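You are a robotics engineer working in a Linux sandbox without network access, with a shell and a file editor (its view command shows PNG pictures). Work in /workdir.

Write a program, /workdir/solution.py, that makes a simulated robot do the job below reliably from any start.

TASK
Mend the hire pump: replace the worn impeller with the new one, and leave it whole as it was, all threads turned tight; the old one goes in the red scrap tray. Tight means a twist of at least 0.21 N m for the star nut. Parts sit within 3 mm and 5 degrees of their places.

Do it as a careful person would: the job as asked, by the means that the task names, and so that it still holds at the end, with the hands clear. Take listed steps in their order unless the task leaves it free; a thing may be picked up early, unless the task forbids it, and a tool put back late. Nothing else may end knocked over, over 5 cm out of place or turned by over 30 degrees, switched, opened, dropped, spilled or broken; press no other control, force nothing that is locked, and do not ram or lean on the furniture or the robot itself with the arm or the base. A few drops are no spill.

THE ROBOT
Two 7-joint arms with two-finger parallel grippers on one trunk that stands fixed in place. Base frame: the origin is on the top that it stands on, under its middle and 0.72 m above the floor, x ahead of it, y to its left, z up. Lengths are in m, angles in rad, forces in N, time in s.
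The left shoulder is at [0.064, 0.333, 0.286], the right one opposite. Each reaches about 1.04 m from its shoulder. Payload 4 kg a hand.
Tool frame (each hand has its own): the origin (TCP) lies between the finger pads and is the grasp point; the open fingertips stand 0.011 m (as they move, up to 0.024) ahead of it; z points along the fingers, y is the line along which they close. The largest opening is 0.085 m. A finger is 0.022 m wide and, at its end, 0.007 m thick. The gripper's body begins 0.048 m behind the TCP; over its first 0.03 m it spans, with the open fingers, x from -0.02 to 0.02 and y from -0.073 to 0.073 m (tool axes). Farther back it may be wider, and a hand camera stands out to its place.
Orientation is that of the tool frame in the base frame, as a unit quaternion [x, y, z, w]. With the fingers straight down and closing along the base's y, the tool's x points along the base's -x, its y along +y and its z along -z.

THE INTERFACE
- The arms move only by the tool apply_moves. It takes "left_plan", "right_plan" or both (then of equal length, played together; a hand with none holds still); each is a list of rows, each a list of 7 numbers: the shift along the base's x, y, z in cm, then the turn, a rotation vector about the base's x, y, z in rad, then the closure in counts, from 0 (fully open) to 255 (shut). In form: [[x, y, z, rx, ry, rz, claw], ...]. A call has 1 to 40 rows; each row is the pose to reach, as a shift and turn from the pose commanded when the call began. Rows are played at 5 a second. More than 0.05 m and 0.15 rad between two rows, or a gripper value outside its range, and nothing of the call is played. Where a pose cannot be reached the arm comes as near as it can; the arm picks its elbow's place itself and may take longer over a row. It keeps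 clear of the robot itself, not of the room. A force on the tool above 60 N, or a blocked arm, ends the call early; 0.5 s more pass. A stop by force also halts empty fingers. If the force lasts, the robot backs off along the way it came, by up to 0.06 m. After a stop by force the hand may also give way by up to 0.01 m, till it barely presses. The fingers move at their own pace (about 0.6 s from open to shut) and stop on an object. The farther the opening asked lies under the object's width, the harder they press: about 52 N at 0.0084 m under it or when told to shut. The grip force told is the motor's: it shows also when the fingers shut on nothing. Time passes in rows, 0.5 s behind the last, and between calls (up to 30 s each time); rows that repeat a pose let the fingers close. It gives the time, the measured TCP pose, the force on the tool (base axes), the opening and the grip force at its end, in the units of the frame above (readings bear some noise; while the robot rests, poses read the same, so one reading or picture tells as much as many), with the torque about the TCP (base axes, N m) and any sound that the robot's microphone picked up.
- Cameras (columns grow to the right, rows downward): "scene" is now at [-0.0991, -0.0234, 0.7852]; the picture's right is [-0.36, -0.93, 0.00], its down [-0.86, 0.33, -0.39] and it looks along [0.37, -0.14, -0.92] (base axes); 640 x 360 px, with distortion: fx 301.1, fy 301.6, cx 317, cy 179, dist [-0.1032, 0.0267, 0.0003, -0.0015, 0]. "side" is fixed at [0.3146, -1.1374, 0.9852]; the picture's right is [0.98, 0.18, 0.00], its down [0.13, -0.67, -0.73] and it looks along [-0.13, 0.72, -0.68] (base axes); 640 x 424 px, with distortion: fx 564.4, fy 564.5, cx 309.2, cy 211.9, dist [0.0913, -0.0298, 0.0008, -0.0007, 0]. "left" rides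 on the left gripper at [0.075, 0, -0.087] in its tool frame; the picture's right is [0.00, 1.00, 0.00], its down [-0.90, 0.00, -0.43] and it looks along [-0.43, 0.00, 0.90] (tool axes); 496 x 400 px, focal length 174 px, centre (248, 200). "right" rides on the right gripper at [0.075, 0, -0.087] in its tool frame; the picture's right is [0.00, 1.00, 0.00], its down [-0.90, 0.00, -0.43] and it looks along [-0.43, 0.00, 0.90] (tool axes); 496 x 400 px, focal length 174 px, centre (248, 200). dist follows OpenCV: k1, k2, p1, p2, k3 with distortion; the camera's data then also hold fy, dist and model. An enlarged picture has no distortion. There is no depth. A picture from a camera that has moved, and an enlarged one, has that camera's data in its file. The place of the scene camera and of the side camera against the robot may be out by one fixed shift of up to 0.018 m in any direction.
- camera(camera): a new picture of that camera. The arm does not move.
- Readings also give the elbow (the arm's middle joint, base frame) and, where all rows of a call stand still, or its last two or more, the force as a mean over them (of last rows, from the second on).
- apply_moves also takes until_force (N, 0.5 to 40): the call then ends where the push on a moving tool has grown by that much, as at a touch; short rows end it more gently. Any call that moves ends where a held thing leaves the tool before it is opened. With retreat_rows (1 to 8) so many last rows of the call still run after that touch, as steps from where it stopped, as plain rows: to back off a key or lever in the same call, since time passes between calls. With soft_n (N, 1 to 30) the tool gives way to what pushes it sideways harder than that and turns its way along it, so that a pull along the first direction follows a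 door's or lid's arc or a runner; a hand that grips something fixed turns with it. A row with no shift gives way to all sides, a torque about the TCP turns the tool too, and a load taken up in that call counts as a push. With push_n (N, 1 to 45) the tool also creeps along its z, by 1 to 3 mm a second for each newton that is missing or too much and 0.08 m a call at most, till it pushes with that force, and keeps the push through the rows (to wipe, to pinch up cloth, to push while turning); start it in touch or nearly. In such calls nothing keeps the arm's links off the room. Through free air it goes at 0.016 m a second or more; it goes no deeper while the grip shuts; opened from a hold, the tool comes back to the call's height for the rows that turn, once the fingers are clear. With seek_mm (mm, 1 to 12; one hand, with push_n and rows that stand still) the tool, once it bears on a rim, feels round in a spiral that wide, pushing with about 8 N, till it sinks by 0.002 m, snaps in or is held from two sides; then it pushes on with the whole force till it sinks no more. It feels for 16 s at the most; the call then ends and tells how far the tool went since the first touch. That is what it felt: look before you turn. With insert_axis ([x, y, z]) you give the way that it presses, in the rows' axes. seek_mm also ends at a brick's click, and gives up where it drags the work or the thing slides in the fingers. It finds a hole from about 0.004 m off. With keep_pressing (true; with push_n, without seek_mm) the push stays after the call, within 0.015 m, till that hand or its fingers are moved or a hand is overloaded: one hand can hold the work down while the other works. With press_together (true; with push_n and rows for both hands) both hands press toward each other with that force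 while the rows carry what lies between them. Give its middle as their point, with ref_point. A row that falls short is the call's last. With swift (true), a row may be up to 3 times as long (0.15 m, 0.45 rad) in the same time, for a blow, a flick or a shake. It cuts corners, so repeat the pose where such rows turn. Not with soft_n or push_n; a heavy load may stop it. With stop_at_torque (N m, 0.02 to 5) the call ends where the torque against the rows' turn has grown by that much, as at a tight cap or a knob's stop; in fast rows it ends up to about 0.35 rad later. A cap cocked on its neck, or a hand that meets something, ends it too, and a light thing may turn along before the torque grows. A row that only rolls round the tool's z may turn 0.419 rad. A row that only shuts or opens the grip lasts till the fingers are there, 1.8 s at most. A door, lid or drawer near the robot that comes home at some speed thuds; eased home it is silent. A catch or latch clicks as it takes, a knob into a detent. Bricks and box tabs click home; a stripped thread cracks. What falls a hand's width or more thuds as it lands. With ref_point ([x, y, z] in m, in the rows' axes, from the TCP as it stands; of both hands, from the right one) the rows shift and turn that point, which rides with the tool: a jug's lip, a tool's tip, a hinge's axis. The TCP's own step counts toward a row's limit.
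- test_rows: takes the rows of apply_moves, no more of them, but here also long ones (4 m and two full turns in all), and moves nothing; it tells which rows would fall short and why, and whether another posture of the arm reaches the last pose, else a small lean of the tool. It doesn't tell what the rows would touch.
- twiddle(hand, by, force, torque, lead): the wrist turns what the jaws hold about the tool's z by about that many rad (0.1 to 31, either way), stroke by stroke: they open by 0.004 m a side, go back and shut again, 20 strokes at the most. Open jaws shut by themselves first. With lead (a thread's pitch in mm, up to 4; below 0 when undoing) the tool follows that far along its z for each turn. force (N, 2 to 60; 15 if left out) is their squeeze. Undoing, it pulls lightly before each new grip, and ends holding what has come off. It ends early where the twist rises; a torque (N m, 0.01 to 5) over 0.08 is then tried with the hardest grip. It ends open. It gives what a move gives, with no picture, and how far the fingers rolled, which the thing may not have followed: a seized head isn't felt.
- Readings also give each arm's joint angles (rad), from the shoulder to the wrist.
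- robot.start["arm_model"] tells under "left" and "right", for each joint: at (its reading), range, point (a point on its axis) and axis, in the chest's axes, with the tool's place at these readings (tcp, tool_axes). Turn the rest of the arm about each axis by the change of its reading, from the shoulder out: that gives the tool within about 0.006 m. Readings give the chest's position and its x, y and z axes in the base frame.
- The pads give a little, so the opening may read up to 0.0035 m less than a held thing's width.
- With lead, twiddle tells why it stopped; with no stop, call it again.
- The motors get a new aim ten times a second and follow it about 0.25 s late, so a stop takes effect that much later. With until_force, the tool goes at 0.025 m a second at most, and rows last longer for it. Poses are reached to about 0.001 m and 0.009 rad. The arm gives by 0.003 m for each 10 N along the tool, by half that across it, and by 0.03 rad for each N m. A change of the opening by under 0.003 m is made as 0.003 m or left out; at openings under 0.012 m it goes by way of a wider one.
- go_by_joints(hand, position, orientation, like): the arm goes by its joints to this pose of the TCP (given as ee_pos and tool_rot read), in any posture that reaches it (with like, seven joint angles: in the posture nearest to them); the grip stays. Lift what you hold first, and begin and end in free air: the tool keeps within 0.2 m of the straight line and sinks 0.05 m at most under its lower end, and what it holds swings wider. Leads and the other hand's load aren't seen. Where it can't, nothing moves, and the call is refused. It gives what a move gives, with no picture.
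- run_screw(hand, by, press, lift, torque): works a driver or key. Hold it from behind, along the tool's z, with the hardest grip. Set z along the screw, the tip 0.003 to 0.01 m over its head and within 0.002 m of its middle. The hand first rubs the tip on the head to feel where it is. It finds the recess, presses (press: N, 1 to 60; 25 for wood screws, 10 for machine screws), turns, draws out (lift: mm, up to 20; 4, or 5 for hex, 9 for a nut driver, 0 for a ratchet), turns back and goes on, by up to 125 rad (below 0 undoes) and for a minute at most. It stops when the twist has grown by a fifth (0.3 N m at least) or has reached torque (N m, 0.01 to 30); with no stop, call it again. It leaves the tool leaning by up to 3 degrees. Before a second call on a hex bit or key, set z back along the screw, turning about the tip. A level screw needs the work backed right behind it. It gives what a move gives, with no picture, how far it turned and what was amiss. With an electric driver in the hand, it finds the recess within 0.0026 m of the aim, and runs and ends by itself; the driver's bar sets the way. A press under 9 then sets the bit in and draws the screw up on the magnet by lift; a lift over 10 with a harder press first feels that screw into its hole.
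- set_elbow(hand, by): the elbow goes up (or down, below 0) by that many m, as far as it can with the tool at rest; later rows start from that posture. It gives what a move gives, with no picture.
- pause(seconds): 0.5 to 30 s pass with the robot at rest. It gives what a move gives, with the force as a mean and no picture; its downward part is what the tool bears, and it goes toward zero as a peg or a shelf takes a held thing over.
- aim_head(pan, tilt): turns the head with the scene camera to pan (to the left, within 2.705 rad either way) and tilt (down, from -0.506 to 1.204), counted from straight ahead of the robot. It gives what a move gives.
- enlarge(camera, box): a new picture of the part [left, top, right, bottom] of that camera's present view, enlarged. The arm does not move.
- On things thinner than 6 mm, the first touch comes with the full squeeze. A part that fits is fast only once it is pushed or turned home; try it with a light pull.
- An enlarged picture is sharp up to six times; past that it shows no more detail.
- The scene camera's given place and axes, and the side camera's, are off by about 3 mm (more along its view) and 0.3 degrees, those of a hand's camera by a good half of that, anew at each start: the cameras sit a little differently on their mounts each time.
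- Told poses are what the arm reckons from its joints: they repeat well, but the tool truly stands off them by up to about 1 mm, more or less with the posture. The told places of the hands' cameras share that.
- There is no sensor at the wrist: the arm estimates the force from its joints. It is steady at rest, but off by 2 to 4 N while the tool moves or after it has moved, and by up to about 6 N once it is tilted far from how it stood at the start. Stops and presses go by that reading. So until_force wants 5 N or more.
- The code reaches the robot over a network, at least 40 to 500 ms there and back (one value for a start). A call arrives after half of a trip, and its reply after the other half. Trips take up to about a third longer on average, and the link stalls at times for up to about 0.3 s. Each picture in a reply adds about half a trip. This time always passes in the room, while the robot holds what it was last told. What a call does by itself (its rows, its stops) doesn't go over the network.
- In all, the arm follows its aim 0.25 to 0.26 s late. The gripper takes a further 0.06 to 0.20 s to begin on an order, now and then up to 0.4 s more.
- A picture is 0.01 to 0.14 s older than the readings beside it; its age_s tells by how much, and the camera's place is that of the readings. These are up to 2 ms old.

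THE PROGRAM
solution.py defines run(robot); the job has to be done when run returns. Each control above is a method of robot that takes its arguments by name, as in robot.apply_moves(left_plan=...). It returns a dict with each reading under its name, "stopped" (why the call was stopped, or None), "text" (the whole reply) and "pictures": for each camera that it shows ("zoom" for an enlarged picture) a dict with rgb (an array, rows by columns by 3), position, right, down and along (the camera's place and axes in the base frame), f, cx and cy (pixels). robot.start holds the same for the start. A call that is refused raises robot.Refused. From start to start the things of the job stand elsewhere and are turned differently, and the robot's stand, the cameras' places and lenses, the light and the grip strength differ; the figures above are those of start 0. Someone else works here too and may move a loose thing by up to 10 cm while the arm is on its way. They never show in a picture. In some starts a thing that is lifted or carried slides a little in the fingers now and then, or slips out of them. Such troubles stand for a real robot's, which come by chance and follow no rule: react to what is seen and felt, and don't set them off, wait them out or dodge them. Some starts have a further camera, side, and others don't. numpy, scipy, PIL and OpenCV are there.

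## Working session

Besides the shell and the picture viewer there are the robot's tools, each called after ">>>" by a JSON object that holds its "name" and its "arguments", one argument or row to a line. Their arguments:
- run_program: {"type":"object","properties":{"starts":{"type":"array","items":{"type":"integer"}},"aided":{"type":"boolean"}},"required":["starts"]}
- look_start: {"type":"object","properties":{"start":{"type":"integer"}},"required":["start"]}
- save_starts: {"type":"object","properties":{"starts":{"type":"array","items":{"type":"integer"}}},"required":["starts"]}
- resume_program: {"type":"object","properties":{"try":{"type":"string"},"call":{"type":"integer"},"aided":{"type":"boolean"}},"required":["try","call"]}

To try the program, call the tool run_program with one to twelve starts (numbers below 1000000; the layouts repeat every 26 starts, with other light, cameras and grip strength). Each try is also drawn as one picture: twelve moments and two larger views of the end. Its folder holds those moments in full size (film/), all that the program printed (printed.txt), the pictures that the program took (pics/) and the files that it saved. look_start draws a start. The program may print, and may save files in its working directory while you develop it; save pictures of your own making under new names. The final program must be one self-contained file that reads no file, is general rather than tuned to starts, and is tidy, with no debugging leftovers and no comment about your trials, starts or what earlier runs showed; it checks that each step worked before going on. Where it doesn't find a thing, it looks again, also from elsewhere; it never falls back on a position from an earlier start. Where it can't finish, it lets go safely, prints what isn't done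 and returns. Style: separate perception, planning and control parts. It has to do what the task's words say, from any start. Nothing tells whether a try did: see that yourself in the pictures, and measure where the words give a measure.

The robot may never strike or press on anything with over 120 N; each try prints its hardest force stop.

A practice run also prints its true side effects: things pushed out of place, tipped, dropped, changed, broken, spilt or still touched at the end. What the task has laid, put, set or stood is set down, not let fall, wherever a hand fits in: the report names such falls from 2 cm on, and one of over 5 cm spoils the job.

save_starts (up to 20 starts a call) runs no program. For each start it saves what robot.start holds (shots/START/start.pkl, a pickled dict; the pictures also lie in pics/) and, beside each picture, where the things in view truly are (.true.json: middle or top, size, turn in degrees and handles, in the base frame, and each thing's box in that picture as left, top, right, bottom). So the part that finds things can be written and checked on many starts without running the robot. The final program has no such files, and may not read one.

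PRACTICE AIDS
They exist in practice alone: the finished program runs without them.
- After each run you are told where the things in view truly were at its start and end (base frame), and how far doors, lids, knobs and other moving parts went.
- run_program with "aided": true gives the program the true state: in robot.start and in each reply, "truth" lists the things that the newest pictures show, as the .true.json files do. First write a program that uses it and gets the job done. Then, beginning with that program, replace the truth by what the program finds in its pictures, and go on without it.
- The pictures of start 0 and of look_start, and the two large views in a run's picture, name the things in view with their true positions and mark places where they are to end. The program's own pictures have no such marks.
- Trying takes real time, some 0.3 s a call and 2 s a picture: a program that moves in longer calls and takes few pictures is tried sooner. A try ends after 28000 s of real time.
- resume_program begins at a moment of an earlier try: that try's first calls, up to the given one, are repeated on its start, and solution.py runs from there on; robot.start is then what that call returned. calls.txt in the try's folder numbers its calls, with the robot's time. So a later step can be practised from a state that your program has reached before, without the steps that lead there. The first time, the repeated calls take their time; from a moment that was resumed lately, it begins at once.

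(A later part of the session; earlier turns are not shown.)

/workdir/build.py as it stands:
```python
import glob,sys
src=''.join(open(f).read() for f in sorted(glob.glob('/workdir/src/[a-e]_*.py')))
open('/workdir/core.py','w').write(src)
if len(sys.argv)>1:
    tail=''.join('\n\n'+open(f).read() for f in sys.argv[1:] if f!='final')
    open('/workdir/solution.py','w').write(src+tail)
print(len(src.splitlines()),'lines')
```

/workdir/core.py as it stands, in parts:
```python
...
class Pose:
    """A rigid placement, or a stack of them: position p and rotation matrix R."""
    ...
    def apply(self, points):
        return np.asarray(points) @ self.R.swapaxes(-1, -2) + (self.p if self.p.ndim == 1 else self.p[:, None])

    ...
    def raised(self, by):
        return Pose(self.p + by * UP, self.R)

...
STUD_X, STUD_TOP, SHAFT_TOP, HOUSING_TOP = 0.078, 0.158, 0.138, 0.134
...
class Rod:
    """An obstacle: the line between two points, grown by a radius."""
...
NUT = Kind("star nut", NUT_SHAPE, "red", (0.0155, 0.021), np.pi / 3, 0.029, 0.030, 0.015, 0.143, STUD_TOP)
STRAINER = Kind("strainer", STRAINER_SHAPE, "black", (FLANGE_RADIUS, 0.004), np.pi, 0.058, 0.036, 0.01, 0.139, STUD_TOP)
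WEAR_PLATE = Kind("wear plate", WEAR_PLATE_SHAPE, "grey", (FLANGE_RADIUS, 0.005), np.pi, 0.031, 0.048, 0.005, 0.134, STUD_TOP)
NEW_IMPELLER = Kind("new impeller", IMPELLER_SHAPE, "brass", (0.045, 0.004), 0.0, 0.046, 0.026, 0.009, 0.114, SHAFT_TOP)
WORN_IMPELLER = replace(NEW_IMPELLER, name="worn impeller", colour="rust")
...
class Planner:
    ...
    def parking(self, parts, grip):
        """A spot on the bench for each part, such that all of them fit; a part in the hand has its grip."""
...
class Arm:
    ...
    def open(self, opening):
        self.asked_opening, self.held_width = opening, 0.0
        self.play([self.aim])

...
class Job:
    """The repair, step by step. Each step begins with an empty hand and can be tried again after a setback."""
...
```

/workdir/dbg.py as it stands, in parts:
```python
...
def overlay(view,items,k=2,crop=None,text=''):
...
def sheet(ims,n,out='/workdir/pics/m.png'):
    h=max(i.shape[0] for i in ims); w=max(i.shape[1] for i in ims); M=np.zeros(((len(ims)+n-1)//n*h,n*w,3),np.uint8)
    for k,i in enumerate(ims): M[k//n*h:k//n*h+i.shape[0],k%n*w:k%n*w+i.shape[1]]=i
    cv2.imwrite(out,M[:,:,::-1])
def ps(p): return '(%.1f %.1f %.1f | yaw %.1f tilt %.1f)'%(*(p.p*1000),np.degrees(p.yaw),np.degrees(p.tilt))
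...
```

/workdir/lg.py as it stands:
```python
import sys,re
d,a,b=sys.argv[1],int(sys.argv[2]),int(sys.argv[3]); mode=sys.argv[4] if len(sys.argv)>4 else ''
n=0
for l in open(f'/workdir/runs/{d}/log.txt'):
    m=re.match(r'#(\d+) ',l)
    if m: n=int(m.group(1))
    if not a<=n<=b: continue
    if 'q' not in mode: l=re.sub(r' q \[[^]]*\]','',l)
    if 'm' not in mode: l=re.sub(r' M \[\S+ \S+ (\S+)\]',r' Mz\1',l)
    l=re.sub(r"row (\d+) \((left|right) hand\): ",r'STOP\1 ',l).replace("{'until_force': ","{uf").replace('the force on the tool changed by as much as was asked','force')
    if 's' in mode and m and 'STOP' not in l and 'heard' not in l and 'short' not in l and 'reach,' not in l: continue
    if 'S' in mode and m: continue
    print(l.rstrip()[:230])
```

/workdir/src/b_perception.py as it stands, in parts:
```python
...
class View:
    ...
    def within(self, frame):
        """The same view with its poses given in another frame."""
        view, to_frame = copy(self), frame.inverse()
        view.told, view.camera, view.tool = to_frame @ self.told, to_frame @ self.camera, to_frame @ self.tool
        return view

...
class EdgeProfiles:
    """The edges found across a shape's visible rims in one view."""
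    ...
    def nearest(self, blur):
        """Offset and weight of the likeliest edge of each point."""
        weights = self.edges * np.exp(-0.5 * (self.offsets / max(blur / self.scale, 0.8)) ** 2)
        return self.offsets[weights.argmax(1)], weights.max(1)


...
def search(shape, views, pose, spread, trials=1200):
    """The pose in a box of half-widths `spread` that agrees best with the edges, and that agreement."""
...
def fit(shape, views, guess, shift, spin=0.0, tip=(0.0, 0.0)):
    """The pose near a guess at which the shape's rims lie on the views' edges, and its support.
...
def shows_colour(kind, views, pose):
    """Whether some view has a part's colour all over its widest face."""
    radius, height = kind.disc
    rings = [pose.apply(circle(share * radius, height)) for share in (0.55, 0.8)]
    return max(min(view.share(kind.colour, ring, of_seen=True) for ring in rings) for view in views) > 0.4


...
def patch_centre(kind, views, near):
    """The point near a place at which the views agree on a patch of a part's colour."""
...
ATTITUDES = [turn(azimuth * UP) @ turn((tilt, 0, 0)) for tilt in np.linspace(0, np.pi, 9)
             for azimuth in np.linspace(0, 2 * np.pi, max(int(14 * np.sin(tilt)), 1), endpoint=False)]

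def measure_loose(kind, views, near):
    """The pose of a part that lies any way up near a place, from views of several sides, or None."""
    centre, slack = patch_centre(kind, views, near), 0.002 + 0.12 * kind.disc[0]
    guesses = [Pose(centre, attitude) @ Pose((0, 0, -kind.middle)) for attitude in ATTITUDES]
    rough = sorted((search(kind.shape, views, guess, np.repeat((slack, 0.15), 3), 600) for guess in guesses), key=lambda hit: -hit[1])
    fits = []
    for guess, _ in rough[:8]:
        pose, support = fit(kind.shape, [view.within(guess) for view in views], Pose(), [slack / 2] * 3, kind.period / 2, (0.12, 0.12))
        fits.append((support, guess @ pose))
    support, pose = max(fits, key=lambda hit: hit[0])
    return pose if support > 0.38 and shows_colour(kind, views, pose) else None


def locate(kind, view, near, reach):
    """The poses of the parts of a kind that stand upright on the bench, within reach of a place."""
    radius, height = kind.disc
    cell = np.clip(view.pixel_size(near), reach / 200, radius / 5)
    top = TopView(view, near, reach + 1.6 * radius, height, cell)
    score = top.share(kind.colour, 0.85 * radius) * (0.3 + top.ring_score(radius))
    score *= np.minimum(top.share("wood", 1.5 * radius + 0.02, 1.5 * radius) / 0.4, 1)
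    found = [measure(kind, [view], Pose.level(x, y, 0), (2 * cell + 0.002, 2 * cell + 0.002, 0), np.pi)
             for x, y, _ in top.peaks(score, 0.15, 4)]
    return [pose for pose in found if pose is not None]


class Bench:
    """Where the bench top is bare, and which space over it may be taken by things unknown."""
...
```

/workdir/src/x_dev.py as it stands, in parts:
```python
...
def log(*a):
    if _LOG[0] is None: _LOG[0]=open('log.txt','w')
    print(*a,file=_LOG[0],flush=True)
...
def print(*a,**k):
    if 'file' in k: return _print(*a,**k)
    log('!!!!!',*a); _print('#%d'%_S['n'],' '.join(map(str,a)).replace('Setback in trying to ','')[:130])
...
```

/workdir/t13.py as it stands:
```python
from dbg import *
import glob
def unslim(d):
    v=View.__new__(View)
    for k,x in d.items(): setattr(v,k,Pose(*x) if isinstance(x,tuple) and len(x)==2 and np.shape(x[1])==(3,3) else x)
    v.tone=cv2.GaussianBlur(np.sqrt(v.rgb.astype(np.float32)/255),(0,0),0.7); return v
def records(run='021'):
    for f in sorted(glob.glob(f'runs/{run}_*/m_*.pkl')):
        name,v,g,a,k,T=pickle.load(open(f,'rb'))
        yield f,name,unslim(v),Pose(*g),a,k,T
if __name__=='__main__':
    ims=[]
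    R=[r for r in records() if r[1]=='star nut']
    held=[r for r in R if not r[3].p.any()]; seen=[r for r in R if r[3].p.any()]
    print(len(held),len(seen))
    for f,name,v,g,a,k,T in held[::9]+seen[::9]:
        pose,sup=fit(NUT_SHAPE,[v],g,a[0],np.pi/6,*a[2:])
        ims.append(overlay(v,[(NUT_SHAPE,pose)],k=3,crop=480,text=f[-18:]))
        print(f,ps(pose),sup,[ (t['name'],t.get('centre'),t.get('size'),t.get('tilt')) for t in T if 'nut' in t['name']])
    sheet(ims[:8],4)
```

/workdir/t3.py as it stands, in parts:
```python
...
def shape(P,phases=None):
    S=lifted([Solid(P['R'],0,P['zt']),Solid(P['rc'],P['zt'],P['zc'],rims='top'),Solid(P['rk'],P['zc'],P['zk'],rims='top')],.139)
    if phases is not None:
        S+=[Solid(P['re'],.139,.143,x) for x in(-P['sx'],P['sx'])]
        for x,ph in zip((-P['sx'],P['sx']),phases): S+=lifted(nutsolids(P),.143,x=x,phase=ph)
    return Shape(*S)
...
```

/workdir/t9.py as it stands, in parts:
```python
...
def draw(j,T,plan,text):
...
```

```bash
cd /workdir && python3 lg.py 022_start12 225 262 q | cut -c1-230; echo; python3 lg.py 022_start8 205 237 | cut -c1-200
```

```text
#225 l t376 2r [0.0 0.0 30.0] 0.00 255  -> [189.3 1.1 258.0] h0.1 l0.2 F [0.5 1.3 -1.0] Mz0.02 w38.0 q [2.2 0.4 1.4 1.9 -0.4 1.2 -0.7]
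#226 l t381 22r [236.8 590.9 0.0] 1.82 255  -> [426.4 591.4 257.6] h104.0 l0.2 F [-0.6 -1.2 -0.4] Mz0.15 w38.0 q [2.0 -0.5 2.4 1.6 0.3 1.2 -1.4]
#227 l t384 12r [-0.1 0.1 0.1] -1.54 255  -> [426.5 592.0 258.2] h15.9 l0.2 F [-0.3 0.7 -1.2] Mz0.12 w38.0 q [1.8 -0.6 2.0 1.6 0.6 1.3 -0.1]
#228 l t389 22r [-566.3 -91.8 -165.1] 1.82 255  -> [-139.6 499.1 92.4] h120.0 l0.3 F [1.1 2.1 -0.1] Mz0.21 w38.0 q [0.1 -0.4 2.6 2.4 0.4 0.5 -0.0]
#229 enlarge [124, 96, 371, 295]
      T strainer (-0.141, 0.5, 0.059) -150.0 0 [0.035, 0.083]
      M held strainer d(-0.2 1.1 0.9 y0.0 t0.4) sup 0.69 col 1.00 ok
#230 l t390 1r [0.3 -0.4 -0.7] -0.00 255  -> [-139.4 499.5 91.8] h119.9 l0.3 F [0.8 1.3 -0.7] Mz0.19 w38.0 q [0.1 -0.4 2.6 2.4 0.4 0.5 -0.0]
  < bring_over (-139.8 500.4 34.7 y-150.1 t0.3)
  > settle (-140.0 500.0 0.0 y-150.0 t0.0)
#231 l t393 14r [0.0 0.0 -40.9] 0.00 255 {uf6} -> [-139.4 499.7 59.1] h119.9 l0.4 F [-0.6 0.7 -0.6] Mz0.07 w38.0 q [0.3 -0.5 2.7 2.4 0.6 0.3 -0.2] STOP13 force;
  < settle 2.0
  > release (-140.0 500.0 0.0 y-150.0 t0.0) loose
#232 l t394 1r [0.0 0.0 0.0] 0.00 106  -> [-139.6 499.8 59.0] h120.0 l0.5 F [-0.3 0.4 1.0] Mz0.01 w49.7 q [0.3 -0.5 2.7 2.4 0.6 0.3 -0.2]
#233 l t396 5r [0.0 0.0 60.0] 0.00 106  -> [-139.6 499.2 118.5] h120.0 l0.4 F [0.0 0.8 -2.4] Mz0.03 w49.7 q [0.1 -0.3 2.5 2.4 0.3 0.6 0.0]
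  > sight strainer
#234 enlarge [150, 97, 346, 255]
      T strainer (-0.14, 0.5, 0.024) -150.0 0 [0.0, 0.048]
      M seen strainer d(0.6 -1.4 0.0 y-0.3 t0.0) sup 0.63 col 1.00 ok
  < sight ('(-139.4 498.6 0.0 y-150.3 t0.0)', 'loose')
===== take off the wear plate real 769
  > park wear plate
  > take wear plate
  > choose wear plate
#235 test_rows every row is in reach
#236 test_rows every row is in reach
#237 test_rows every row is in reach
  < choose ('(189.5 0.7 134.0 y90.0 t0.0)', 'lean 0.10', '(240.0 480.0 0.0 y120.0 t0.0)')
#238 test_rows every row is in reach
#239 l t402 15r [565.1 93.4 107.1] -1.82 46  -> [424.4 593.1 226.2] h16.0 l0.5 F [0.5 0.8 0.1] Mz-0.09 w69.7 q [1.8 -0.6 2.0 1.6 0.6 1.3 -0.2]
#240 l t406 12r [0.3 -0.1 -0.1] 1.53 46  -> [425.7 592.7 225.9] h104.0 l5.7 F [-0.8 1.2 0.1] Mz0.24 w69.7 q [1.9 -0.5 2.4 1.6 0.3 1.2 -1.4]
#241 l t410 15r [-234.4 -592.0 0.0] -1.82 46  -> [207.7 40.0 226.2] h7.1 l5.9 F [-0.1 0.7 0.6] Mz0.10 w69.7 q [3.1 -0.5 1.6 2.0 0.5 1.2 -1.7]  ['left hand out of reach, approached as far as the arm can: row 15 (row 15: joint 1 at 
!!!!! Setback in trying to take off the wear plate: the arm fell short
  > recover the arm fell short
#242 l t411 1r [0.0 0.0 0.0] 0.00 5  -> [207.8 40.3 226.0] h7.1 l5.6 F [1.0 1.4 0.9] Mz0.09 w83.5 q [3.1 -0.5 1.6 2.0 0.5 1.1 -1.7]
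#243 l t412 2r [0.0 0.0 23.8] 0.00 5  -> [207.6 40.3 249.5] h7.2 l5.5 F [0.4 0.2 -1.5] Mz-0.04 w83.5 q [3.0 -0.5 1.6 1.9 0.4 1.2 -1.7]
  > park wear plate
  > take wear plate
  > choose wear plate
#244 test_rows left hand would fall short: row 1 (row 1: joint 1 at its end (1 is at the shoulder); short by 0.041 m and 0.105 rad; another posture of the arm reaches the last pose)
#245 test_rows left hand would fall short: row 2 (row 2: joint 1 at its end (1 is at the shoulder); short by 0.043 m and 0.087 rad; another posture of the arm reaches the last pose)
#246 test_rows left hand would fall short: row 1, 2, 3 (row 1: joint 1 at its end (1 is at the shoulder); short by 0.033 m and 0.07 rad; another posture of the arm reaches the last pose)
#247 test_rows left hand would fall short: row 1, 2, 3 (row 1: joint 1 at its end (1 is at the shoulder); short by 0.034 m and 0.07 rad; another posture of the arm reaches the last pose)
#248 test_rows left hand would fall short: row 1, 2, 3 (row 1: joint 1 at its end (1 is at the shoulder); short by 0.115 m and 0.052 rad; another posture of the arm reaches the last pose)
#249 test_rows left hand would fall short: row 1 (row 1: joint 1 at its end (1 is at the shoulder); short by 0.038 m and 0.14 rad; another posture of the arm reaches the last pose)
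#250 test_rows left hand would fall short: row 2 (row 2: joint 1 at its end (1 is at the shoulder); short by 0.038 m and 0.07 rad; another posture of the arm reaches the last pose)
#251 test_rows left hand would fall short: row 1, 2, 3 (row 1: joint 1 at its end (1 is at the shoulder); short by 0.033 m and 0.07 rad; another posture of the arm reaches the last pose)
#252 test_rows left hand would fall short: row 1, 2, 3 (row 1: joint 1 at its end (1 is at the shoulder); short by 0.034 m and 0.07 rad; another posture of the arm reaches the last pose)
#253 test_rows left hand would fall short: row 1, 2, 3 (row 1: joint 1 at its end (1 is at the shoulder); short by 0.115 m and 0.052 rad; another posture of the arm reaches the last pose)
#254 test_rows left hand would fall short: row 1 (row 1: joint 1 at its end (1 is at the shoulder); short by 0.037 m and 0.175 rad; another posture of the arm reaches the last pose)
#255 test_rows left hand would fall short: row 2 (row 2: joint 1 at its end (1 is at the shoulder); short by 0.033 m and 0.07 rad; another posture of the arm reaches the last pose)
#256 test_rows left hand would fall short: row 1, 2, 3 (row 1: joint 1 at its end (1 is at the shoulder); short by 0.032 m and 0.07 rad; another posture of the arm reaches the last pose)
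#257 test_rows left hand would fall short: row 1, 2, 3 (row 1: joint 1 at its end (1 is at the shoulder); short by 0.034 m and 0.07 rad; another posture of the arm reaches the last pose)
#258 test_rows left hand would fall short: row 1, 2, 3 (row 1: joint 1 at its end (1 is at the shoulder); short by 0.114 m and 0.052 rad; another posture of the arm reaches the last pose)
#259 test_rows left hand would fall short: row 1 (row 1: joint 1 at its end (1 is at the shoulder); short by 0.036 m and 0.279 rad; another posture of the arm reaches the last pose)
#260 test_rows left hand would fall short: row 2 (row 2: joint 1 at its end (1 is at the shoulder); short by 0.03 m and 0.052 rad; another posture of the arm reaches the last pose)
#261 test_rows left hand would fall short: row 1, 2, 3 (row 1: joint 1 at its end (1 is at the shoulder); short by 0.032 m and 0.07 rad; another posture of the arm reaches the last pose)
#262 test_rows left hand would fall short: row 1, 2, 3 (row 1: joint 1 at its end (1 is at the shoulder); short by 0.034 m and 0.07 rad; another posture of the arm reaches the last pose)

#205 test_rows every row is in reach
#206 l t409 2r [0.0 0.0 30.0] 0.00 255  -> [360.9 48.2 229.3] h59.7 l0.3 F [0.8 0.0 -2.8] Mz-0.29 w29.2
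#207 l t412 10r [18.7 131.9 -65.0] -1.31 255  -> [380.0 180.7 164.0] h-15.1 l0.3 F [-2.0 1.1 0.3] Mz0.04 w29.2
#208 l t413 4r [0.0 -0.2 -100.0] 0.00 255  -> [379.8 180.6 63.8] h-14.9 l0.2 F [-1.2 2.0 1.2] Mz0.20 w29.2
#209 enlarge [192, 192, 302, 280]
      T star nut (0.38, 0.181, 0.048) 176.0 0 [0.035, 0.06]
      M held star nut d(0.1 -0.4 0.7 y10.7 t0.4) sup 0.76 col 1.00 ok
#210 l t415 1r [0.2 -0.1 -0.6] -0.00 255  -> [380.1 180.3 63.3] h-14.9 l0.5 F [-0.3 0.9 0.7] Mz0.12 w29.2
  < bring_over (379.9 180.1 35.0 y-104.9 t0.0)
  > settle (380.0 180.0 0.0 y-105.0 t0.0)
#211 l t418 14r [0.0 0.0 -41.0] 0.00 255 {uf6} -> [380.3 179.6 28.6] h-14.9 l0.5 F [-0.7 3.5 0.1] Mz0.11 w29.2 STOP14 force;
  < settle 0.3
  > release (380.0 180.0 0.0 y-105.0 t0.0) loose
#212 l t420 1r [0.0 0.0 0.0] 0.00 123  -> [380.4 179.6 28.5] h-14.9 l0.5 F [-0.6 3.4 -0.1] Mz0.11 w44.0
#213 l t422 5r [0.0 0.0 60.0] 0.00 123  -> [379.8 180.0 88.8] h-14.9 l0.5 F [0.2 1.5 -2.3] Mz-0.28 w44.0
  > sight star nut
#214 enlarge [197, 160, 296, 240]
      T star nut (0.38, 0.18, 0.012) 176.0 0 [0.0, 0.024]
      M seen star nut d(-0.4 0.4 0.0 y10.9 t0.0) sup 0.87 col 1.00 ok
  < sight ('(379.6 180.4 0.0 y-94.1 t0.0)', 'loose')
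===== take off the strainer real 770
  > park strainer
  > take strainer
  > choose strainer
#215 test_rows every row is in reach
#216 test_rows every row is in reach
#217 test_rows every row is in reach
  < choose ('(416.6 -6.8 139.0 y135.1 t0.0)', 'lean 0.20', '(110.0 130.0 0.0 y30.0 t0.0)')
#218 test_rows every row is in reach
#219 l t426 3r [0.0 0.0 100.0] 0.00 82  -> [380.2 180.2 188.7] h-14.9 l0.5 F [-1.1 0.6 -0.9] Mz-0.14 w58.0
#220 l t429 8r [38.9 -184.6 70.2] 1.04 82  -> [419.2 -4.4 258.6] h45.0 l11.3 F [-0.8 1.8 -1.4] Mz-0.09 w58.0
#221 l t430 1r [-0.1 -0.0 -29.9] 0.00 82  -> [419.4 -4.7 228.5] h44.9 l11.3 F [-1.0 0.6 -0.5] Mz0.17 w58.0
#222 l t432 6r [0.0 0.0 -29.9] 0.00 82 {uf10} -> [419.3 -5.2 198.6] h45.0 l11.3 F [0.8 -1.2 0.5] Mz-0.07 w58.0
#223 l t434 1r [0.0 0.0 0.0] 0.00 255  -> [419.4 -4.7 198.9] h44.9 l11.7 F [0.0 1.1 -0.5] Mz-0.11 w38.0
#224 l t437 11r [0.0 0.0 30.9] 0.00 255  -> [419.1 -4.7 230.2] h44.9 l11.6 F [-0.7 2.2 -1.3] Mz-0.11 w11.2 STOP11 the held thing left the tool; the commanded pose is now
!!!!! Setback in trying to take off the strainer: it slipped out of the fingers
  > recover it slipped out of the fingers
#225 l t438 1r [0.0 0.0 0.0] 0.00 180  -> [419.1 -4.6 230.1] h44.9 l11.6 F [-0.7 2.1 -1.4] Mz-0.11 w24.8
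#226 l t439 2r [0.0 0.0 19.8] 0.00 180  -> [419.1 -4.5 250.2] h45.0 l11.6 F [-1.9 1.1 -1.5] Mz-0.18 w24.8
  > examine strainer
#227 test_rows every row is in reach
#228 l t443 10r [-50.2 25.7 44.5] -1.30 0  -> [368.9 21.4 294.8] h-30.2 l0.1 F [-1.3 1.7 -0.8] Mz-0.11 w85.2
#229 enlarge [127, 16, 384, 223]
#230 test_rows every row is in reach
#231 l t447 12r [-102.0 122.2 -0.0] -1.57 0  -> [266.6 143.6 294.7] h-120.3 l0.2 F [0.3 0.5 -1.9] Mz0.02 w85.2
#232 enlarge [0, 18, 255, 224]
#233 test_rows every row is in reach
#234 l t451 12r [204.7 55.4 -0.0] 1.57 0  -> [471.9 198.9 294.1] h-29.9 l0.2 F [-0.8 -0.7 -0.7] Mz-0.14 w85.2
#235 enlarge [237, 16, 496, 225]
      LOOSE strainer 3 (417.1 -6.2 143.3 y32.3 t179.1) 11.9s
  < examine ('[416.6 -6.8 149.0]', '(417.1 -6.2 143.3 y32.3 t179.1)', 'loose')
  > park strainer
  > take strainer
  > choose strainer
  > take strainer
  > choose strainer
  > take strainer
  > choose strainer
  > take strainer
  > choose strainer
  > take strainer
  > choose strainer
  > take strainer
  > choose strainer
  > take strainer
  > choose strainer
  > take strainer
  > choose strainer
  > take strainer
  > choose strainer
  > take strainer
  > choose strainer
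!!!!! Setback in trying to take off the strainer: there is no way to a free spot for the strainer
  > recover there is no way to a free spot for the strainer
#236 l t473 1r [0.0 0.0 0.0] 0.00 0  -> [471.5 198.7 294.1] h-30.1 l0.2 F [-0.8 -0.7 -0.6] Mz-0.14 w85.2
#237 l t474 1r [0.0 0.0 0.0] 0.00 0  -> [471.5 198.7 294.1] h-30.1 l0.2 F [-0.7 -0.8 -0.6] Mz-0.16 w85.2
  > park strainer
  > take strainer
  > choose strainer
  > take strainer
  > choose strainer
  > take strainer
  > choose strainer
  > take strainer
  > choose strainer
  > take strainer
  > choose strainer
  > take strainer
  > choose strainer
  > take strainer
  > choose strainer
  > take strainer
  > choose strainer
  > take strainer
  > choose strainer
  > take strainer
  > choose strainer
!!!!! Setback in trying to take off the strainer: there is no way to a free spot for the strainer
  > recover there is no way to a free spot for the strainer
```

```bash
cd /workdir && cat > t16.py <<'EOF'
import re,glob,sys,numpy as np,pickle
st=pickle.load(open('shots/0/start.pkl','rb')); print(np.round(st['arm_model']['left']['range'],2).tolist())
def rows(f):
    for l in open(f):
        m=re.match(r'#(\d+) l .*-> \[([^]]*)\] h(\S+) l(\S+) .* q \[([^]]*)\]',l)
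        if m: yield int(m[1]),np.array(m[2].split(),float)/1000,np.array(m[5].split(),float)
for f in sorted(glob.glob('runs/02[12]_*/log.txt')):
    Q=np.array([q for n,p,q in rows(f)]); print(f[5:-8],Q.min(0),Q.max(0))
last=None
for n,p,q in rows(sys.argv[1]):
    if last is None or np.linalg.norm(p-last)>0.12:
        d=p[:2]-(0.064,0.333); print(n,'swing %.1f rad %.2f z %.2f'%(np.arctan2(d[1],d[0]),np.linalg.norm(d),p[2]),q[:3]); last=p
    if n>245: break
EOF
python3 t16.py runs/022_start12/log.txt
```

```text
[[-3.05, 3.05], [-2.2, 2.2], [-3.05, 3.05], [0.03, 2.53], [-3.05, 3.05], [-2.04, 2.04], [-3.05, 3.05]]
021_start0 [ 0.1 -0.1 -1.5  0.1 -1.   0.3 -2.2] [2.  1.1 1.3 2.4 1.  2.1 2.4]
021_start1 [-0.3 -0.1 -1.5  0.5 -1.   0.3 -2.1] [2.  1.1 1.3 2.4 1.  2.  2.2]
021_start10 [-0.3 -0.2 -1.1  0.6 -0.8  0.3 -2.2] [2.5 1.1 1.7 2.5 0.6 2.  2.7]
021_start12 [-1.7 -1.1 -1.6  0.8 -1.1  0.2 -2.3] [2.6 1.1 2.4 2.5 1.1 2.1 2.6]
021_start2 [-0.1 -0.1 -1.5  0.5 -0.8  0.5 -2.1] [2.  1.1 1.2 2.4 1.1 2.  2.4]
021_start3 [-0.6 -0.2 -1.5  0.3 -1.   0.2 -2.1] [1.8 1.3 1.6 2.5 1.1 1.8 2.6]
021_start4 [-0.5 -0.2 -1.6  0.3 -1.   0.4 -2.2] [2.2 1.2 2.1 2.5 1.1 2.1 2.2]
021_start5 [-0.5 -0.1 -1.6  0.4 -1.1  0.3 -2.2] [2.2 1.2 1.3 2.5 1.1 2.  2.3]
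021_start6 [ 0.2 -0.2 -1.6  0.6 -1.2  0.4 -2.1] [2.6 1.2 1.8 2.5 1.1 1.9 2.3]
021_start7 [-0.7 -0.  -0.2  1.5  0.   1.6 -0. ] [ 0.3 -0.   0.6  1.5  0.   1.7  2.6]
021_start8 [-0.5 -0.  -0.1  1.4  0.   1.6 -0. ] [0.5 0.1 0.8 1.5 0.  1.7 2.5]
021_start9 [-0.2 -0.2 -1.1  0.6 -0.9  0.4 -2.3] [2.5 1.2 1.8 2.5 0.5 2.  2.7]
022_start0 [ 0.1 -0.8 -1.5  0.4 -1.   0.3 -2.6] [2.2 1.2 1.3 2.5 1.1 2.1 1.9]
022_start1 [-0.3 -1.  -1.6  0.6 -1.2  0.3 -2.3] [3.1 1.1 2.4 2.5 1.1 2.  3.1]
022_start12 [-0.5 -0.6 -1.5  0.8 -0.9  0.3 -2.3] [3.1 1.  2.7 2.5 1.  1.8 1.9]
022_start15 [-0.2 -0.6 -1.1  0.5 -1.   0.3 -2.2] [2.5 1.  1.7 2.5 0.6 1.9 2.1]
022_start17 [-2.3 -0.3 -1.9  0.3 -1.6 -0.  -2.8] [2.5 1.3 1.8 2.5 1.1 1.9 2.4]
022_start18 [-0.5 -0.2 -1.3  0.5 -0.9  0.3 -2.7] [2.5 1.2 1.7 2.5 0.7 1.8 2.4]
022_start2 [-0.1 -0.1 -1.6  0.6 -1.   0.3 -2.2] [2.2 1.2 1.2 2.5 1.1 1.9 2.2]
022_start25 [-0.5 -0.1 -0.9  0.7 -0.6  0.5 -2.1] [1.2 0.9 0.8 2.1 0.6 1.8 1.8]
022_start7 [-0.7 -0.9 -1.4  0.5 -1.1  0.4 -2.2] [2.7 1.3 2.  2.5 1.1 1.8 2.2]
022_start8 [-0.5 -0.2 -1.6  0.6 -1.1  0.5 -2. ] [2.  1.1 1.8 2.3 1.  1.8 2.2]
2 swing 1.4 rad 0.31 z 0.44 [-0.5 -0.   0.8]
13 swing -0.4 rad 0.35 z 0.37 [ 0.2  0.1 -0.2]
16 swing -0.5 rad 0.24 z 0.37 [ 0.3 -0.2 -0.2]
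19 swing -0.7 rad 0.52 z 0.37 [ 0.6  0.5 -0.1]
22 swing -0.9 rad 0.55 z 0.37 [ 0.7  0.7 -0.6]
25 swing -1.2 rad 0.35 z 0.37 [ 0.9  0.1 -0.3]
28 swing -1.3 rad 0.54 z 0.37 [ 1.1  0.6 -0.6]
31 swing -1.5 rad 0.27 z 0.42 [ 0.9 -0.1 -0.5]
34 swing -1.6 rad 0.44 z 0.37 [ 1.   0.4 -0.8]
37 swing -1.1 rad 0.36 z 0.27 [ 0.2  0.4 -1.2]
59 swing -1.3 rad 0.43 z 0.17 [ 0.5  0.8 -1.3]
126 swing -0.6 rad 0.26 z 0.20 [1.7 0.  1.1]
127 swing -0.6 rad 0.26 z 0.06 [1.1 0.5 0.7]
137 swing -1.1 rad 0.28 z 0.23 [1.5 0.  0.4]
206 swing -1.6 rad 0.50 z 0.16 [1.9 0.6 0.6]
210 swing -1.6 rad 0.50 z 0.03 [1.8 0.8 0.4]
218 swing -1.6 rad 0.50 z 0.19 [1.9 0.6 0.5]
219 swing -1.2 rad 0.36 z 0.26 [2.2 0.4 1.4]
226 swing 0.6 rad 0.45 z 0.26 [ 2.  -0.5  2.4]
228 swing 2.5 rad 0.26 z 0.09 [ 0.1 -0.4  2.6]
239 swing 0.6 rad 0.44 z 0.23 [ 1.8 -0.6  2. ]
241 swing -1.1 rad 0.33 z 0.23 [ 3.1 -0.5  1.6]
```

```bash
cd /workdir && cat > t17.py <<'EOF'
from dbg import *
from t9 import draw
import sys,time,glob
def load(run):
    s=int(run.split('start')[1]); d=pickle.load(open(f'runs/{run}/site.pkl','rb'))
    class R: start=pickle.load(open(f'shots/{s%26}/start.pkl','rb')); Refused=ValueError
    j=Job(R); site=j.site; site.pump=Pose(*d['pump']); site.tray=Pose(*d['tray'])
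    site.bench=Bench.__new__(Bench); site.bench.__dict__.update(d['bench']); site.idle_arm=[Rod(*x) for x in d['idle']]
    for part in (j.strainer,j.wear_plate,j.worn,j.new): part.pose=part.home=site.pump.raised(part.kind.seat)
    for nut,side in zip(j.nuts,(-1,1)): nut.pose=nut.home=site.pump@Pose((side*STUD_X,0,NUT.seat))
    site.parts,site.to_park=[*j.cover,j.worn,j.new],list(j.cover); j.new.pose,j.new.where=Pose(d['new']),'loose'
    return j
if __name__=='__main__':
    ims=[]
    for run in sys.argv[1:]:
        j=load(run)
        try: plan=j.hand.planner.parking(j.cover,None)
        except Setback: plan={}
        ims.append(draw(j,None,plan,run))
    sheet(ims,4)
EOF
python3 t17.py 022_start{0,1,2,12,7,8,17,25,15,18}
```

```text
(no output)
```

View /workdir/pics/m.png

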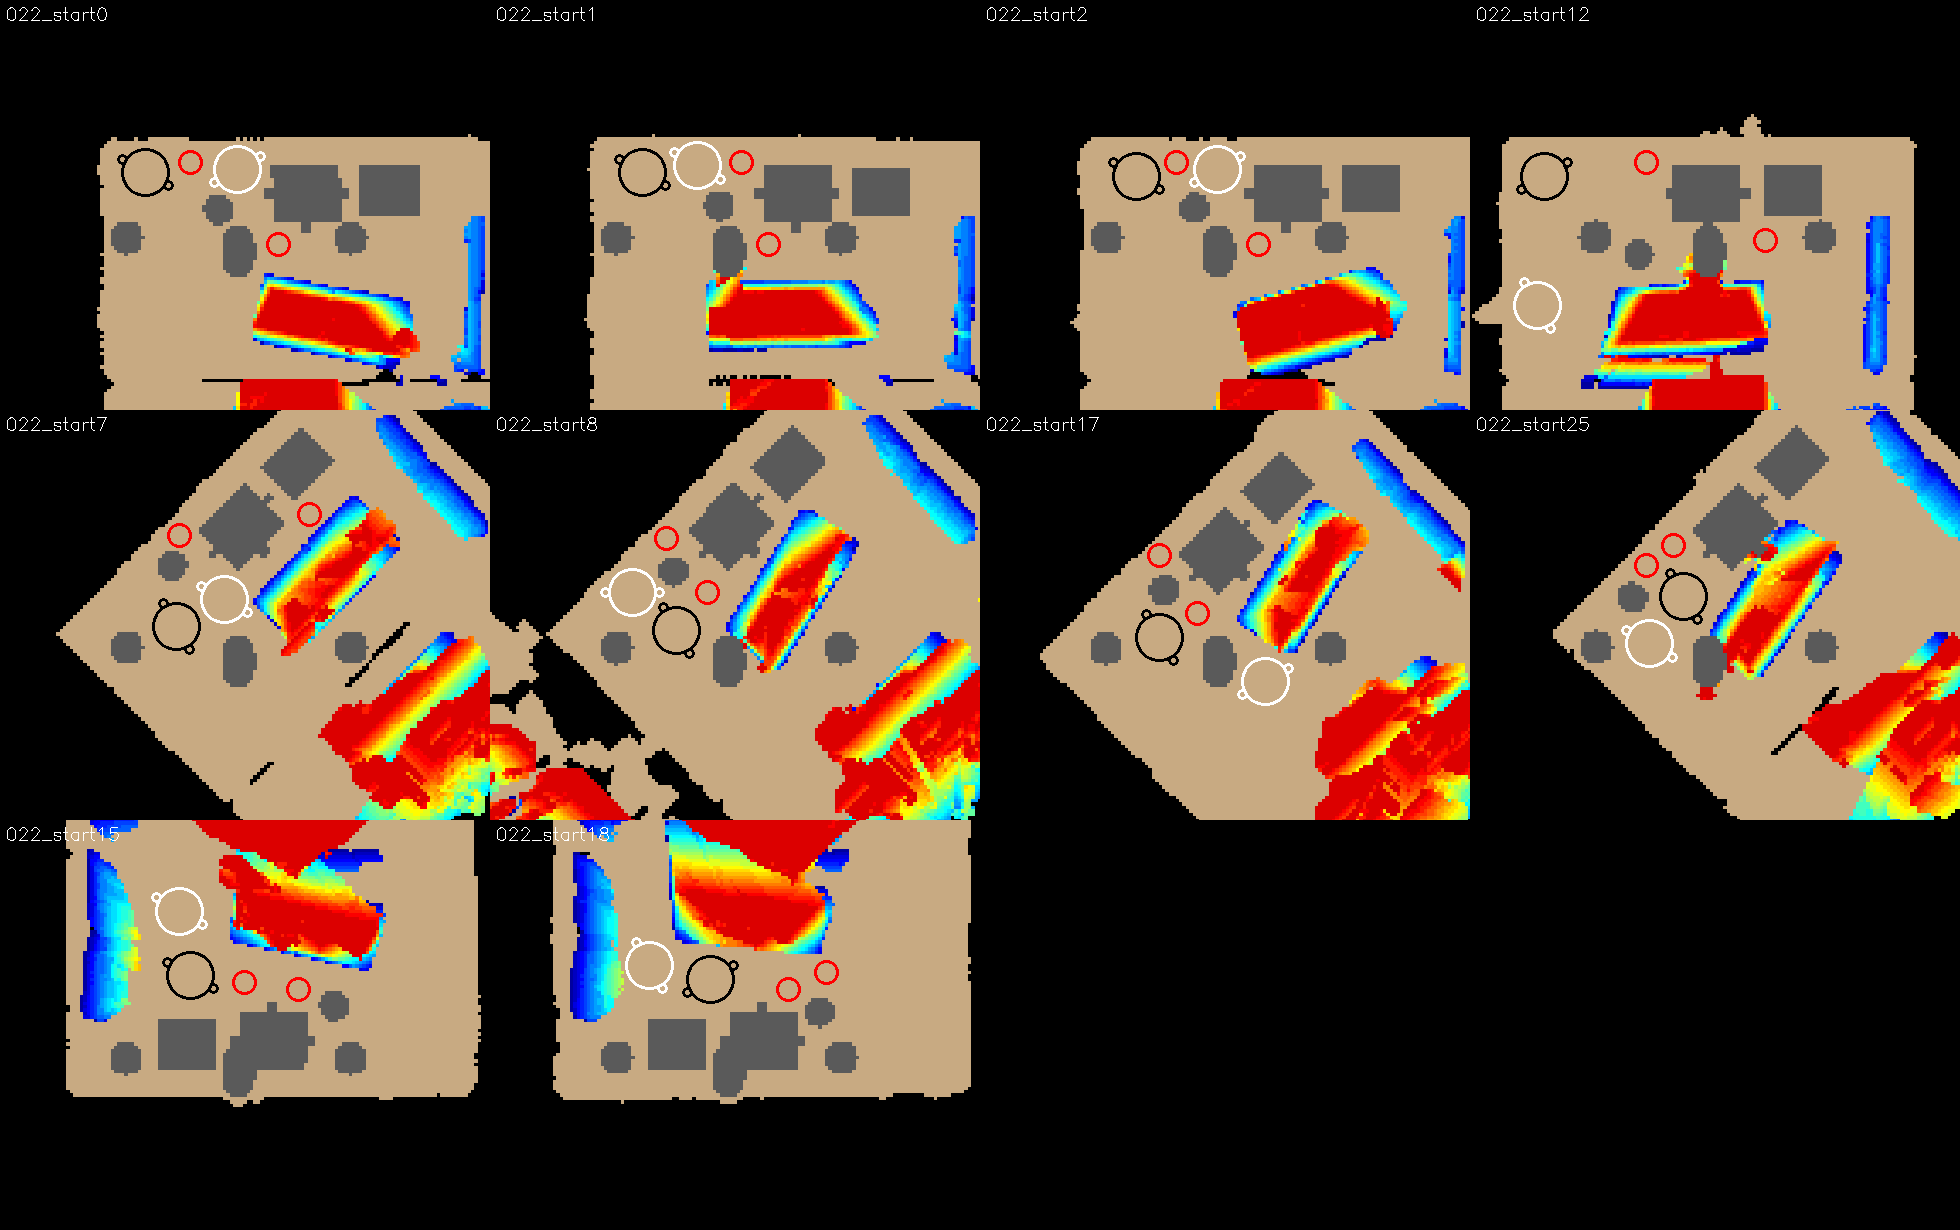

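```bash
cd /workdir && grep -H -B1 "< examine" runs/022_*/log.txt | grep -v "^--" | grep examine | sed 's/runs.022_//; s/.log.txt//' | cut -c1-130 | awk '{k=$1; c[k]++; if (c[k]<=7) print}'; python3 lg.py 022_start2 492 520 | cut -c1-180; python3 lg.py 022_start1 668 690 S | cut -c1-180
```

```text
start0:  < examine ('[125.0 168.6 9.0]', '(127.8 167.3 3.7 y146.7 t178.8)', 'loose')
start1:  < examine ('[21.5 -227.6 9.0]', '(-8.1 -229.0 0.0 y-30.0 t0.0)', 'lost')
start1-  > examine new impeller 
start1:  < examine ('[-231.5 -364.8 9.0]', '(-8.1 -229.0 0.0 y-30.0 t0.0)', 'lost')
start1:  < examine ('[219.9 409.2 9.0]', '(-8.1 -229.0 0.0 y-30.0 t0.0)', 'lost')
start1:  < examine ('[21.7 -228.4 9.0]', '(-8.1 -229.0 0.0 y-30.0 t0.0)', 'lost')
start1:  < examine ('[218.0 410.1 9.0]', '(-8.1 -229.0 0.0 y-30.0 t0.0)', 'lost')
start1:  < examine ('[380.5 -202.2 9.0]', '(-8.1 -229.0 0.0 y-30.0 t0.0)', 'lost')
start1:  < examine ('[379.4 215.4 9.0]', '(-8.1 -229.0 0.0 y-30.0 t0.0)', 'lost')
start1-  > examine new impeller 
start15:  < examine ('[221.5 -282.4 9.0]', '(226.9 -284.4 3.4 y-98.4 t179.3)', 'loose')
start18:  < examine ('[110.0 -100.8 123.0]', '(110.0 -100.8 114.0 y-90.0 t0.0)', 'pump')
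start18:  < examine ('[279.3 -424.1 9.0]', '(288.4 -420.5 2.6 y-13.5 t178.4)', 'loose')
start2:  < examine ('[127.0 7.3 9.0]', '(121.6 15.4 0.0 y74.3 t0.0)', 'loose')
start7:  < examine ('[283.4 224.1 9.0]', '(289.6 230.4 3.4 y-58.3 t178.6)', 'loose')
start8:  < examine ('[416.6 -6.8 149.0]', '(417.1 -6.2 143.3 y32.3 t179.1)', 'loose')
#492 test_rows every row is in reach
#493 test_rows every row is in reach
#494 test_rows every row is in reach
#495 test_rows every row is in reach
  > take new impeller
  > choose new impeller
#496 test_rows every row is in reach
#497 test_rows every row is in reach
#498 test_rows every row is in reach
  < choose ('(142.1 -40.1 0.0 y75.0 t0.0)', 'lean -0.20', '(30.0 130.0 0.0 y30.0 t0.0)')
#499 test_rows every row is in reach
#500 l t736 2r [-0.5 -3.9 58.7] -0.00 112  -> [145.6 -40.5 168.6] h30.0 l18.9 F [1.2 0.6 -2.4] Mz0.00 w47.9
#501 l t743 30r [-0.1 -0.1 -0.2] -3.74 112  -> [145.3 -41.1 167.3] h164.9 l11.4 F [2.6 -0.2 -0.6] Mz-0.01 w47.9
#502 l t744 2r [0.0 0.0 -59.8] 0.00 112  -> [145.9 -41.1 107.9] h165.0 l11.6 F [1.6 0.2 -0.6] Mz-0.03 w47.9
  > sight new impeller
#503 enlarge [175, 141, 321, 259]
      M seen new impeller d(-0.9 0.6 0.0 y0.0 t0.0) sup 0.70 col 1.00 ok
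  < sight ('(141.2 -39.5 0.0 y-60.0 t0.0)', 'loose')
#504 l t745 1r [-1.0 0.6 -30.0] -0.00 112  -> [143.9 -40.6 77.8] h165.0 l11.4 F [0.9 0.0 -0.9] Mz-0.01 w47.9
#505 l t747 6r [0.0 0.0 -30.0] 0.00 112 {uf10} -> [144.3 -40.8 47.5] h165.0 l11.4 F [-0.1 0.6 -1.2] Mz0.09 w47.9
#506 l t748 1r [0.0 0.0 0.0] 0.00 255  -> [144.3 -40.7 47.5] h165.0 l11.4 F [0.1 0.7 -1.2] Mz0.09 w0.0
!!!!! Setback in trying to fit the new impeller: the fingers did not close on it
  > recover the fingers did not close on it
#507 l t750 1r [0.0 0.0 0.0] 0.00 213  -> [144.3 -40.7 47.5] h165.0 l11.4 F [-0.1 0.5 -1.4] Mz0.09 w14.1
#508 l t752 5r [0.0 0.0 60.0] 0.00 213  -> [144.7 -40.6 108.8] h165.0 l11.3 F [0.8 0.2 0.3] Mz-0.14 w14.1
  > fetch new impeller
#509 test_rows every row is in reach
#510 l t754 5r [-3.2 1.0 191.9] -0.01 0  -> [140.7 -39.5 299.5] h164.6 l11.3 F [1.7 1.1 -1.5] Mz-0.06 w85.1
#511 l t759 22r [0.2 -0.0 0.1] 2.87 0  -> [141.9 -39.7 300.1] h-30.0 l0.4 F [0.3 0.5 0.7] Mz-0.26 w85.1
#512 camera
      T new impeller (0.122, 0.016, 0.018) -116.0 0 [0.0, 0.036]
  > examine new impeller
#513 test_rows every row is in reach
#514 l t762 7r [109.4 185.8 -176.7] -0.52 0  -> [250.7 145.3 123.2] h-60.3 l0.2 F [1.4 -0.4 -0.4] Mz-0.13 w85.1
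#515 enlarge [312, 55, 496, 203]
#516 test_rows every row is in reach
#517 l t766 12r [-73.3 -109.1 0.0] -1.57 0  -> [177.4 37.2 123.4] h-150.0 l0.2 F [-0.1 0.2 -0.6] Mz-0.26 w85.1
#518 enlarge [152, 54, 336, 202]
#519 test_rows every row is in reach
#520 l t768 1r [0.0 0.0 30.0] 0.00 0  -> [177.1 37.1 153.5] h-150.0 l0.1 F [0.1 0.4 -1.3] Mz-0.01 w85.1
      T new impeller (-0.008, -0.229, 0.018) -42.0 0 [0.0, 0.036]
      M seen new impeller d(1.9 1.0 0.0 y0.0 t0.0) sup 0.52 col 0.92 ok
  < sight ('(-8.1 -229.0 0.0 y-30.0 t0.0)', 'loose')
!!!!! Setback in trying to fit the new impeller: the new impeller cannot be brought to hand
  > recover the new impeller cannot be brought to hand
  > fetch new impeller
  > choose new impeller
  > take new impeller
  > choose new impeller
  < choose ('(-8.1 -229.0 0.0 y-30.0 t0.0)', 'lean 0.30', '(50.0 150.0 0.0 y-135.0 t0.0)')
  > sight new impeller
      T new impeller (0.03, -0.224, 0.018) -43.0 0 [0.0, 0.036]
      M seen new impeller d(2.1 -8.0 0.0 y0.0 t0.0) sup 0.19 col 0.33 FAIL
  < sight ('(-8.1 -229.0 0.0 y-30.0 t0.0)', 'lost')
  > examine new impeller
      LOOSE new impeller 2 None 1.1s
  < examine ('[21.5 -227.6 9.0]', '(-8.1 -229.0 0.0 y-30.0 t0.0)', 'lost')
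  > examine new impeller
  < examine ('[-231.5 -364.8 9.0]', '(-8.1 -229.0 0.0 y-30.0 t0.0)', 'lost')
```

```bash
cd /workdir && cat > t18.py <<'EOF'
from t13 import *
import sys,time
K={k.name:k for k in (NUT,STRAINER,WEAR_PLATE,NEW_IMPELLER,WORN_IMPELLER)}
ims=[]
for f in sorted(sum((glob.glob(f'runs/{a}/l_*.pkl') for a in sys.argv[1:]),[])):
    name,V,near,T=pickle.load(open(f,'rb')); V=[unslim(v) for v in V]; kind=K[name]; t0=time.time()
    r=measure_loose(kind,V,near)
    t=[(t['centre'],t.get('tilt')) for t in T if t['name']==name and np.linalg.norm(np.array(t['centre'])-near)<0.08]
    print(f[9:],name,len(V),near.round(3),r and ps(r),t,'%.1fs'%(time.time()-t0))
    if t: ims+=[cv2.resize(overlay(v,[(kind.shape,r or Pose(near))],k=1,text=f[9:]),(320,258)) for v in V]+[np.zeros((258,320,3),np.uint8)]*(3-len(V))
sheet(ims[:30],6)
EOF
python3 - <<'EOF'
b=open('/workdir/src/b_perception.py').read()
old=b[b.index("def measure_loose"):b.index("def locate")]
new='''def evidence(shape, views, pose):
    """By how many more of a shape's rim points lie on edges than would by chance."""
    found = [EdgeProfiles(shape, pose, view, 0.001) for view in views]
    return sum((profiles.nearest(0.0003)[1] - 0.2).sum() for profiles in found if profiles.count)


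def measure_loose(kind, views, near):
    """The pose of a part that lies any way up near a place, from views of several sides, or None."""
    centre, slack = patch_centre(kind, views, near), 0.002 + 0.12 * kind.disc[0]
    guesses = [Pose(centre, attitude) @ Pose((0, 0, -kind.middle)) for attitude in ATTITUDES]
    rough = [search(kind.shape, views, guess, np.repeat((slack, 0.15), 3), 600) for guess in guesses]
    poses = []
    for guess, _ in rough[:1] + sorted(rough[1:], key=lambda hit: -hit[1])[:7]:
        local = [view.within(guess) for view in views]
        pose, support = fit(kind.shape, local, Pose(), [slack / 2] * 3, kind.period / 2, (0.12, 0.12))
        pose = guess @ pose
        if support > 0.38 and pose.apply(kind.shape.points)[:, 2].min() > -0.004 and shows_colour(kind, views, pose):
            poses.append(pose)
    return max(poses, key=partial(evidence, kind.shape, views), default=None)


'''
open('/workdir/src/b_perception.py','w').write(b.replace(old,new))
EOF
python3 build.py && python3 t18.py '022_*'
```

```text
1817 lines
start0/l_400.pkl new impeller 3 [0.125 0.169 0.009] (127.8 167.4 -0.3 | yaw -139.1 tilt 1.3) [([0.129, 0.168, 0.018], 0)] 1.7s
start1/l_688.pkl new impeller 2 [ 0.021 -0.228  0.009] None [([0.03, -0.224, 0.018], 0)] 1.1s
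start1/l_706.pkl new impeller 3 [0.22  0.409 0.009] None [] 1.7s
start1/l_730.pkl new impeller 2 [ 0.022 -0.228  0.009] None [([0.03, -0.224, 0.018], 0)] 1.1s
start1/l_748.pkl new impeller 3 [0.218 0.41  0.009] None [] 1.5s
start1/l_768.pkl new impeller 3 [ 0.381 -0.202  0.009] None [] 1.5s
start1/l_780.pkl new impeller 3 [0.379 0.215 0.009] None [] 1.0s
start1/l_795.pkl new impeller 2 [ 0.022 -0.228  0.009] None [([0.03, -0.224, 0.018], 0)] 1.1s
start1/l_813.pkl new impeller 3 [0.218 0.408 0.009] None [] 1.5s
start1/l_837.pkl new impeller 2 [ 0.021 -0.226  0.009] None [([0.03, -0.224, 0.018], 0)] 1.0s
start1/l_855.pkl new impeller 3 [0.219 0.407 0.009] None [] 1.6s
start1/l_879.pkl new impeller 2 [ 0.021 -0.226  0.009] None [([0.03, -0.224, 0.018], 0)] 1.1s
start1/l_897.pkl new impeller 3 [0.218 0.408 0.009] None [] 1.6s
start15/l_359.pkl new impeller 3 [ 0.221 -0.282  0.009] (226.8 -284.4 -0.1 | yaw 64.0 tilt 1.5) [([0.227, -0.284, 0.018], 0)] 1.6s
start18/l_318.pkl worn impeller 3 [ 0.11  -0.101  0.123] (110.0 -100.6 115.6 | yaw 11.5 tilt 0.1) [([0.11, -0.1, 0.133], 0)] 1.7s
start18/l_650.pkl new impeller 2 [ 0.279 -0.424  0.009] (288.2 -421.8 -2.0 | yaw -2.6 tilt 0.2) [([0.288, -0.419, 0.018], 0)] 1.1s
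start2/l_522.pkl new impeller 3 [0.127 0.007 0.009] (121.6 15.4 -0.6 | yaw 74.3 tilt 0.2) [([0.122, 0.016, 0.018], 0)] 1.7s
start7/l_392.pkl new impeller 3 [0.283 0.224 0.009] (289.4 230.1 -0.2 | yaw 144.7 tilt 0.1) [([0.29, 0.23, 0.018], 0)] 1.7s
start8/l_235.pkl strainer 3 [ 0.417 -0.007  0.149] (417.0 -6.3 139.1 | yaw -44.8 tilt 0.9) [([0.417, -0.007, 0.163], 0)] 11.2s
```

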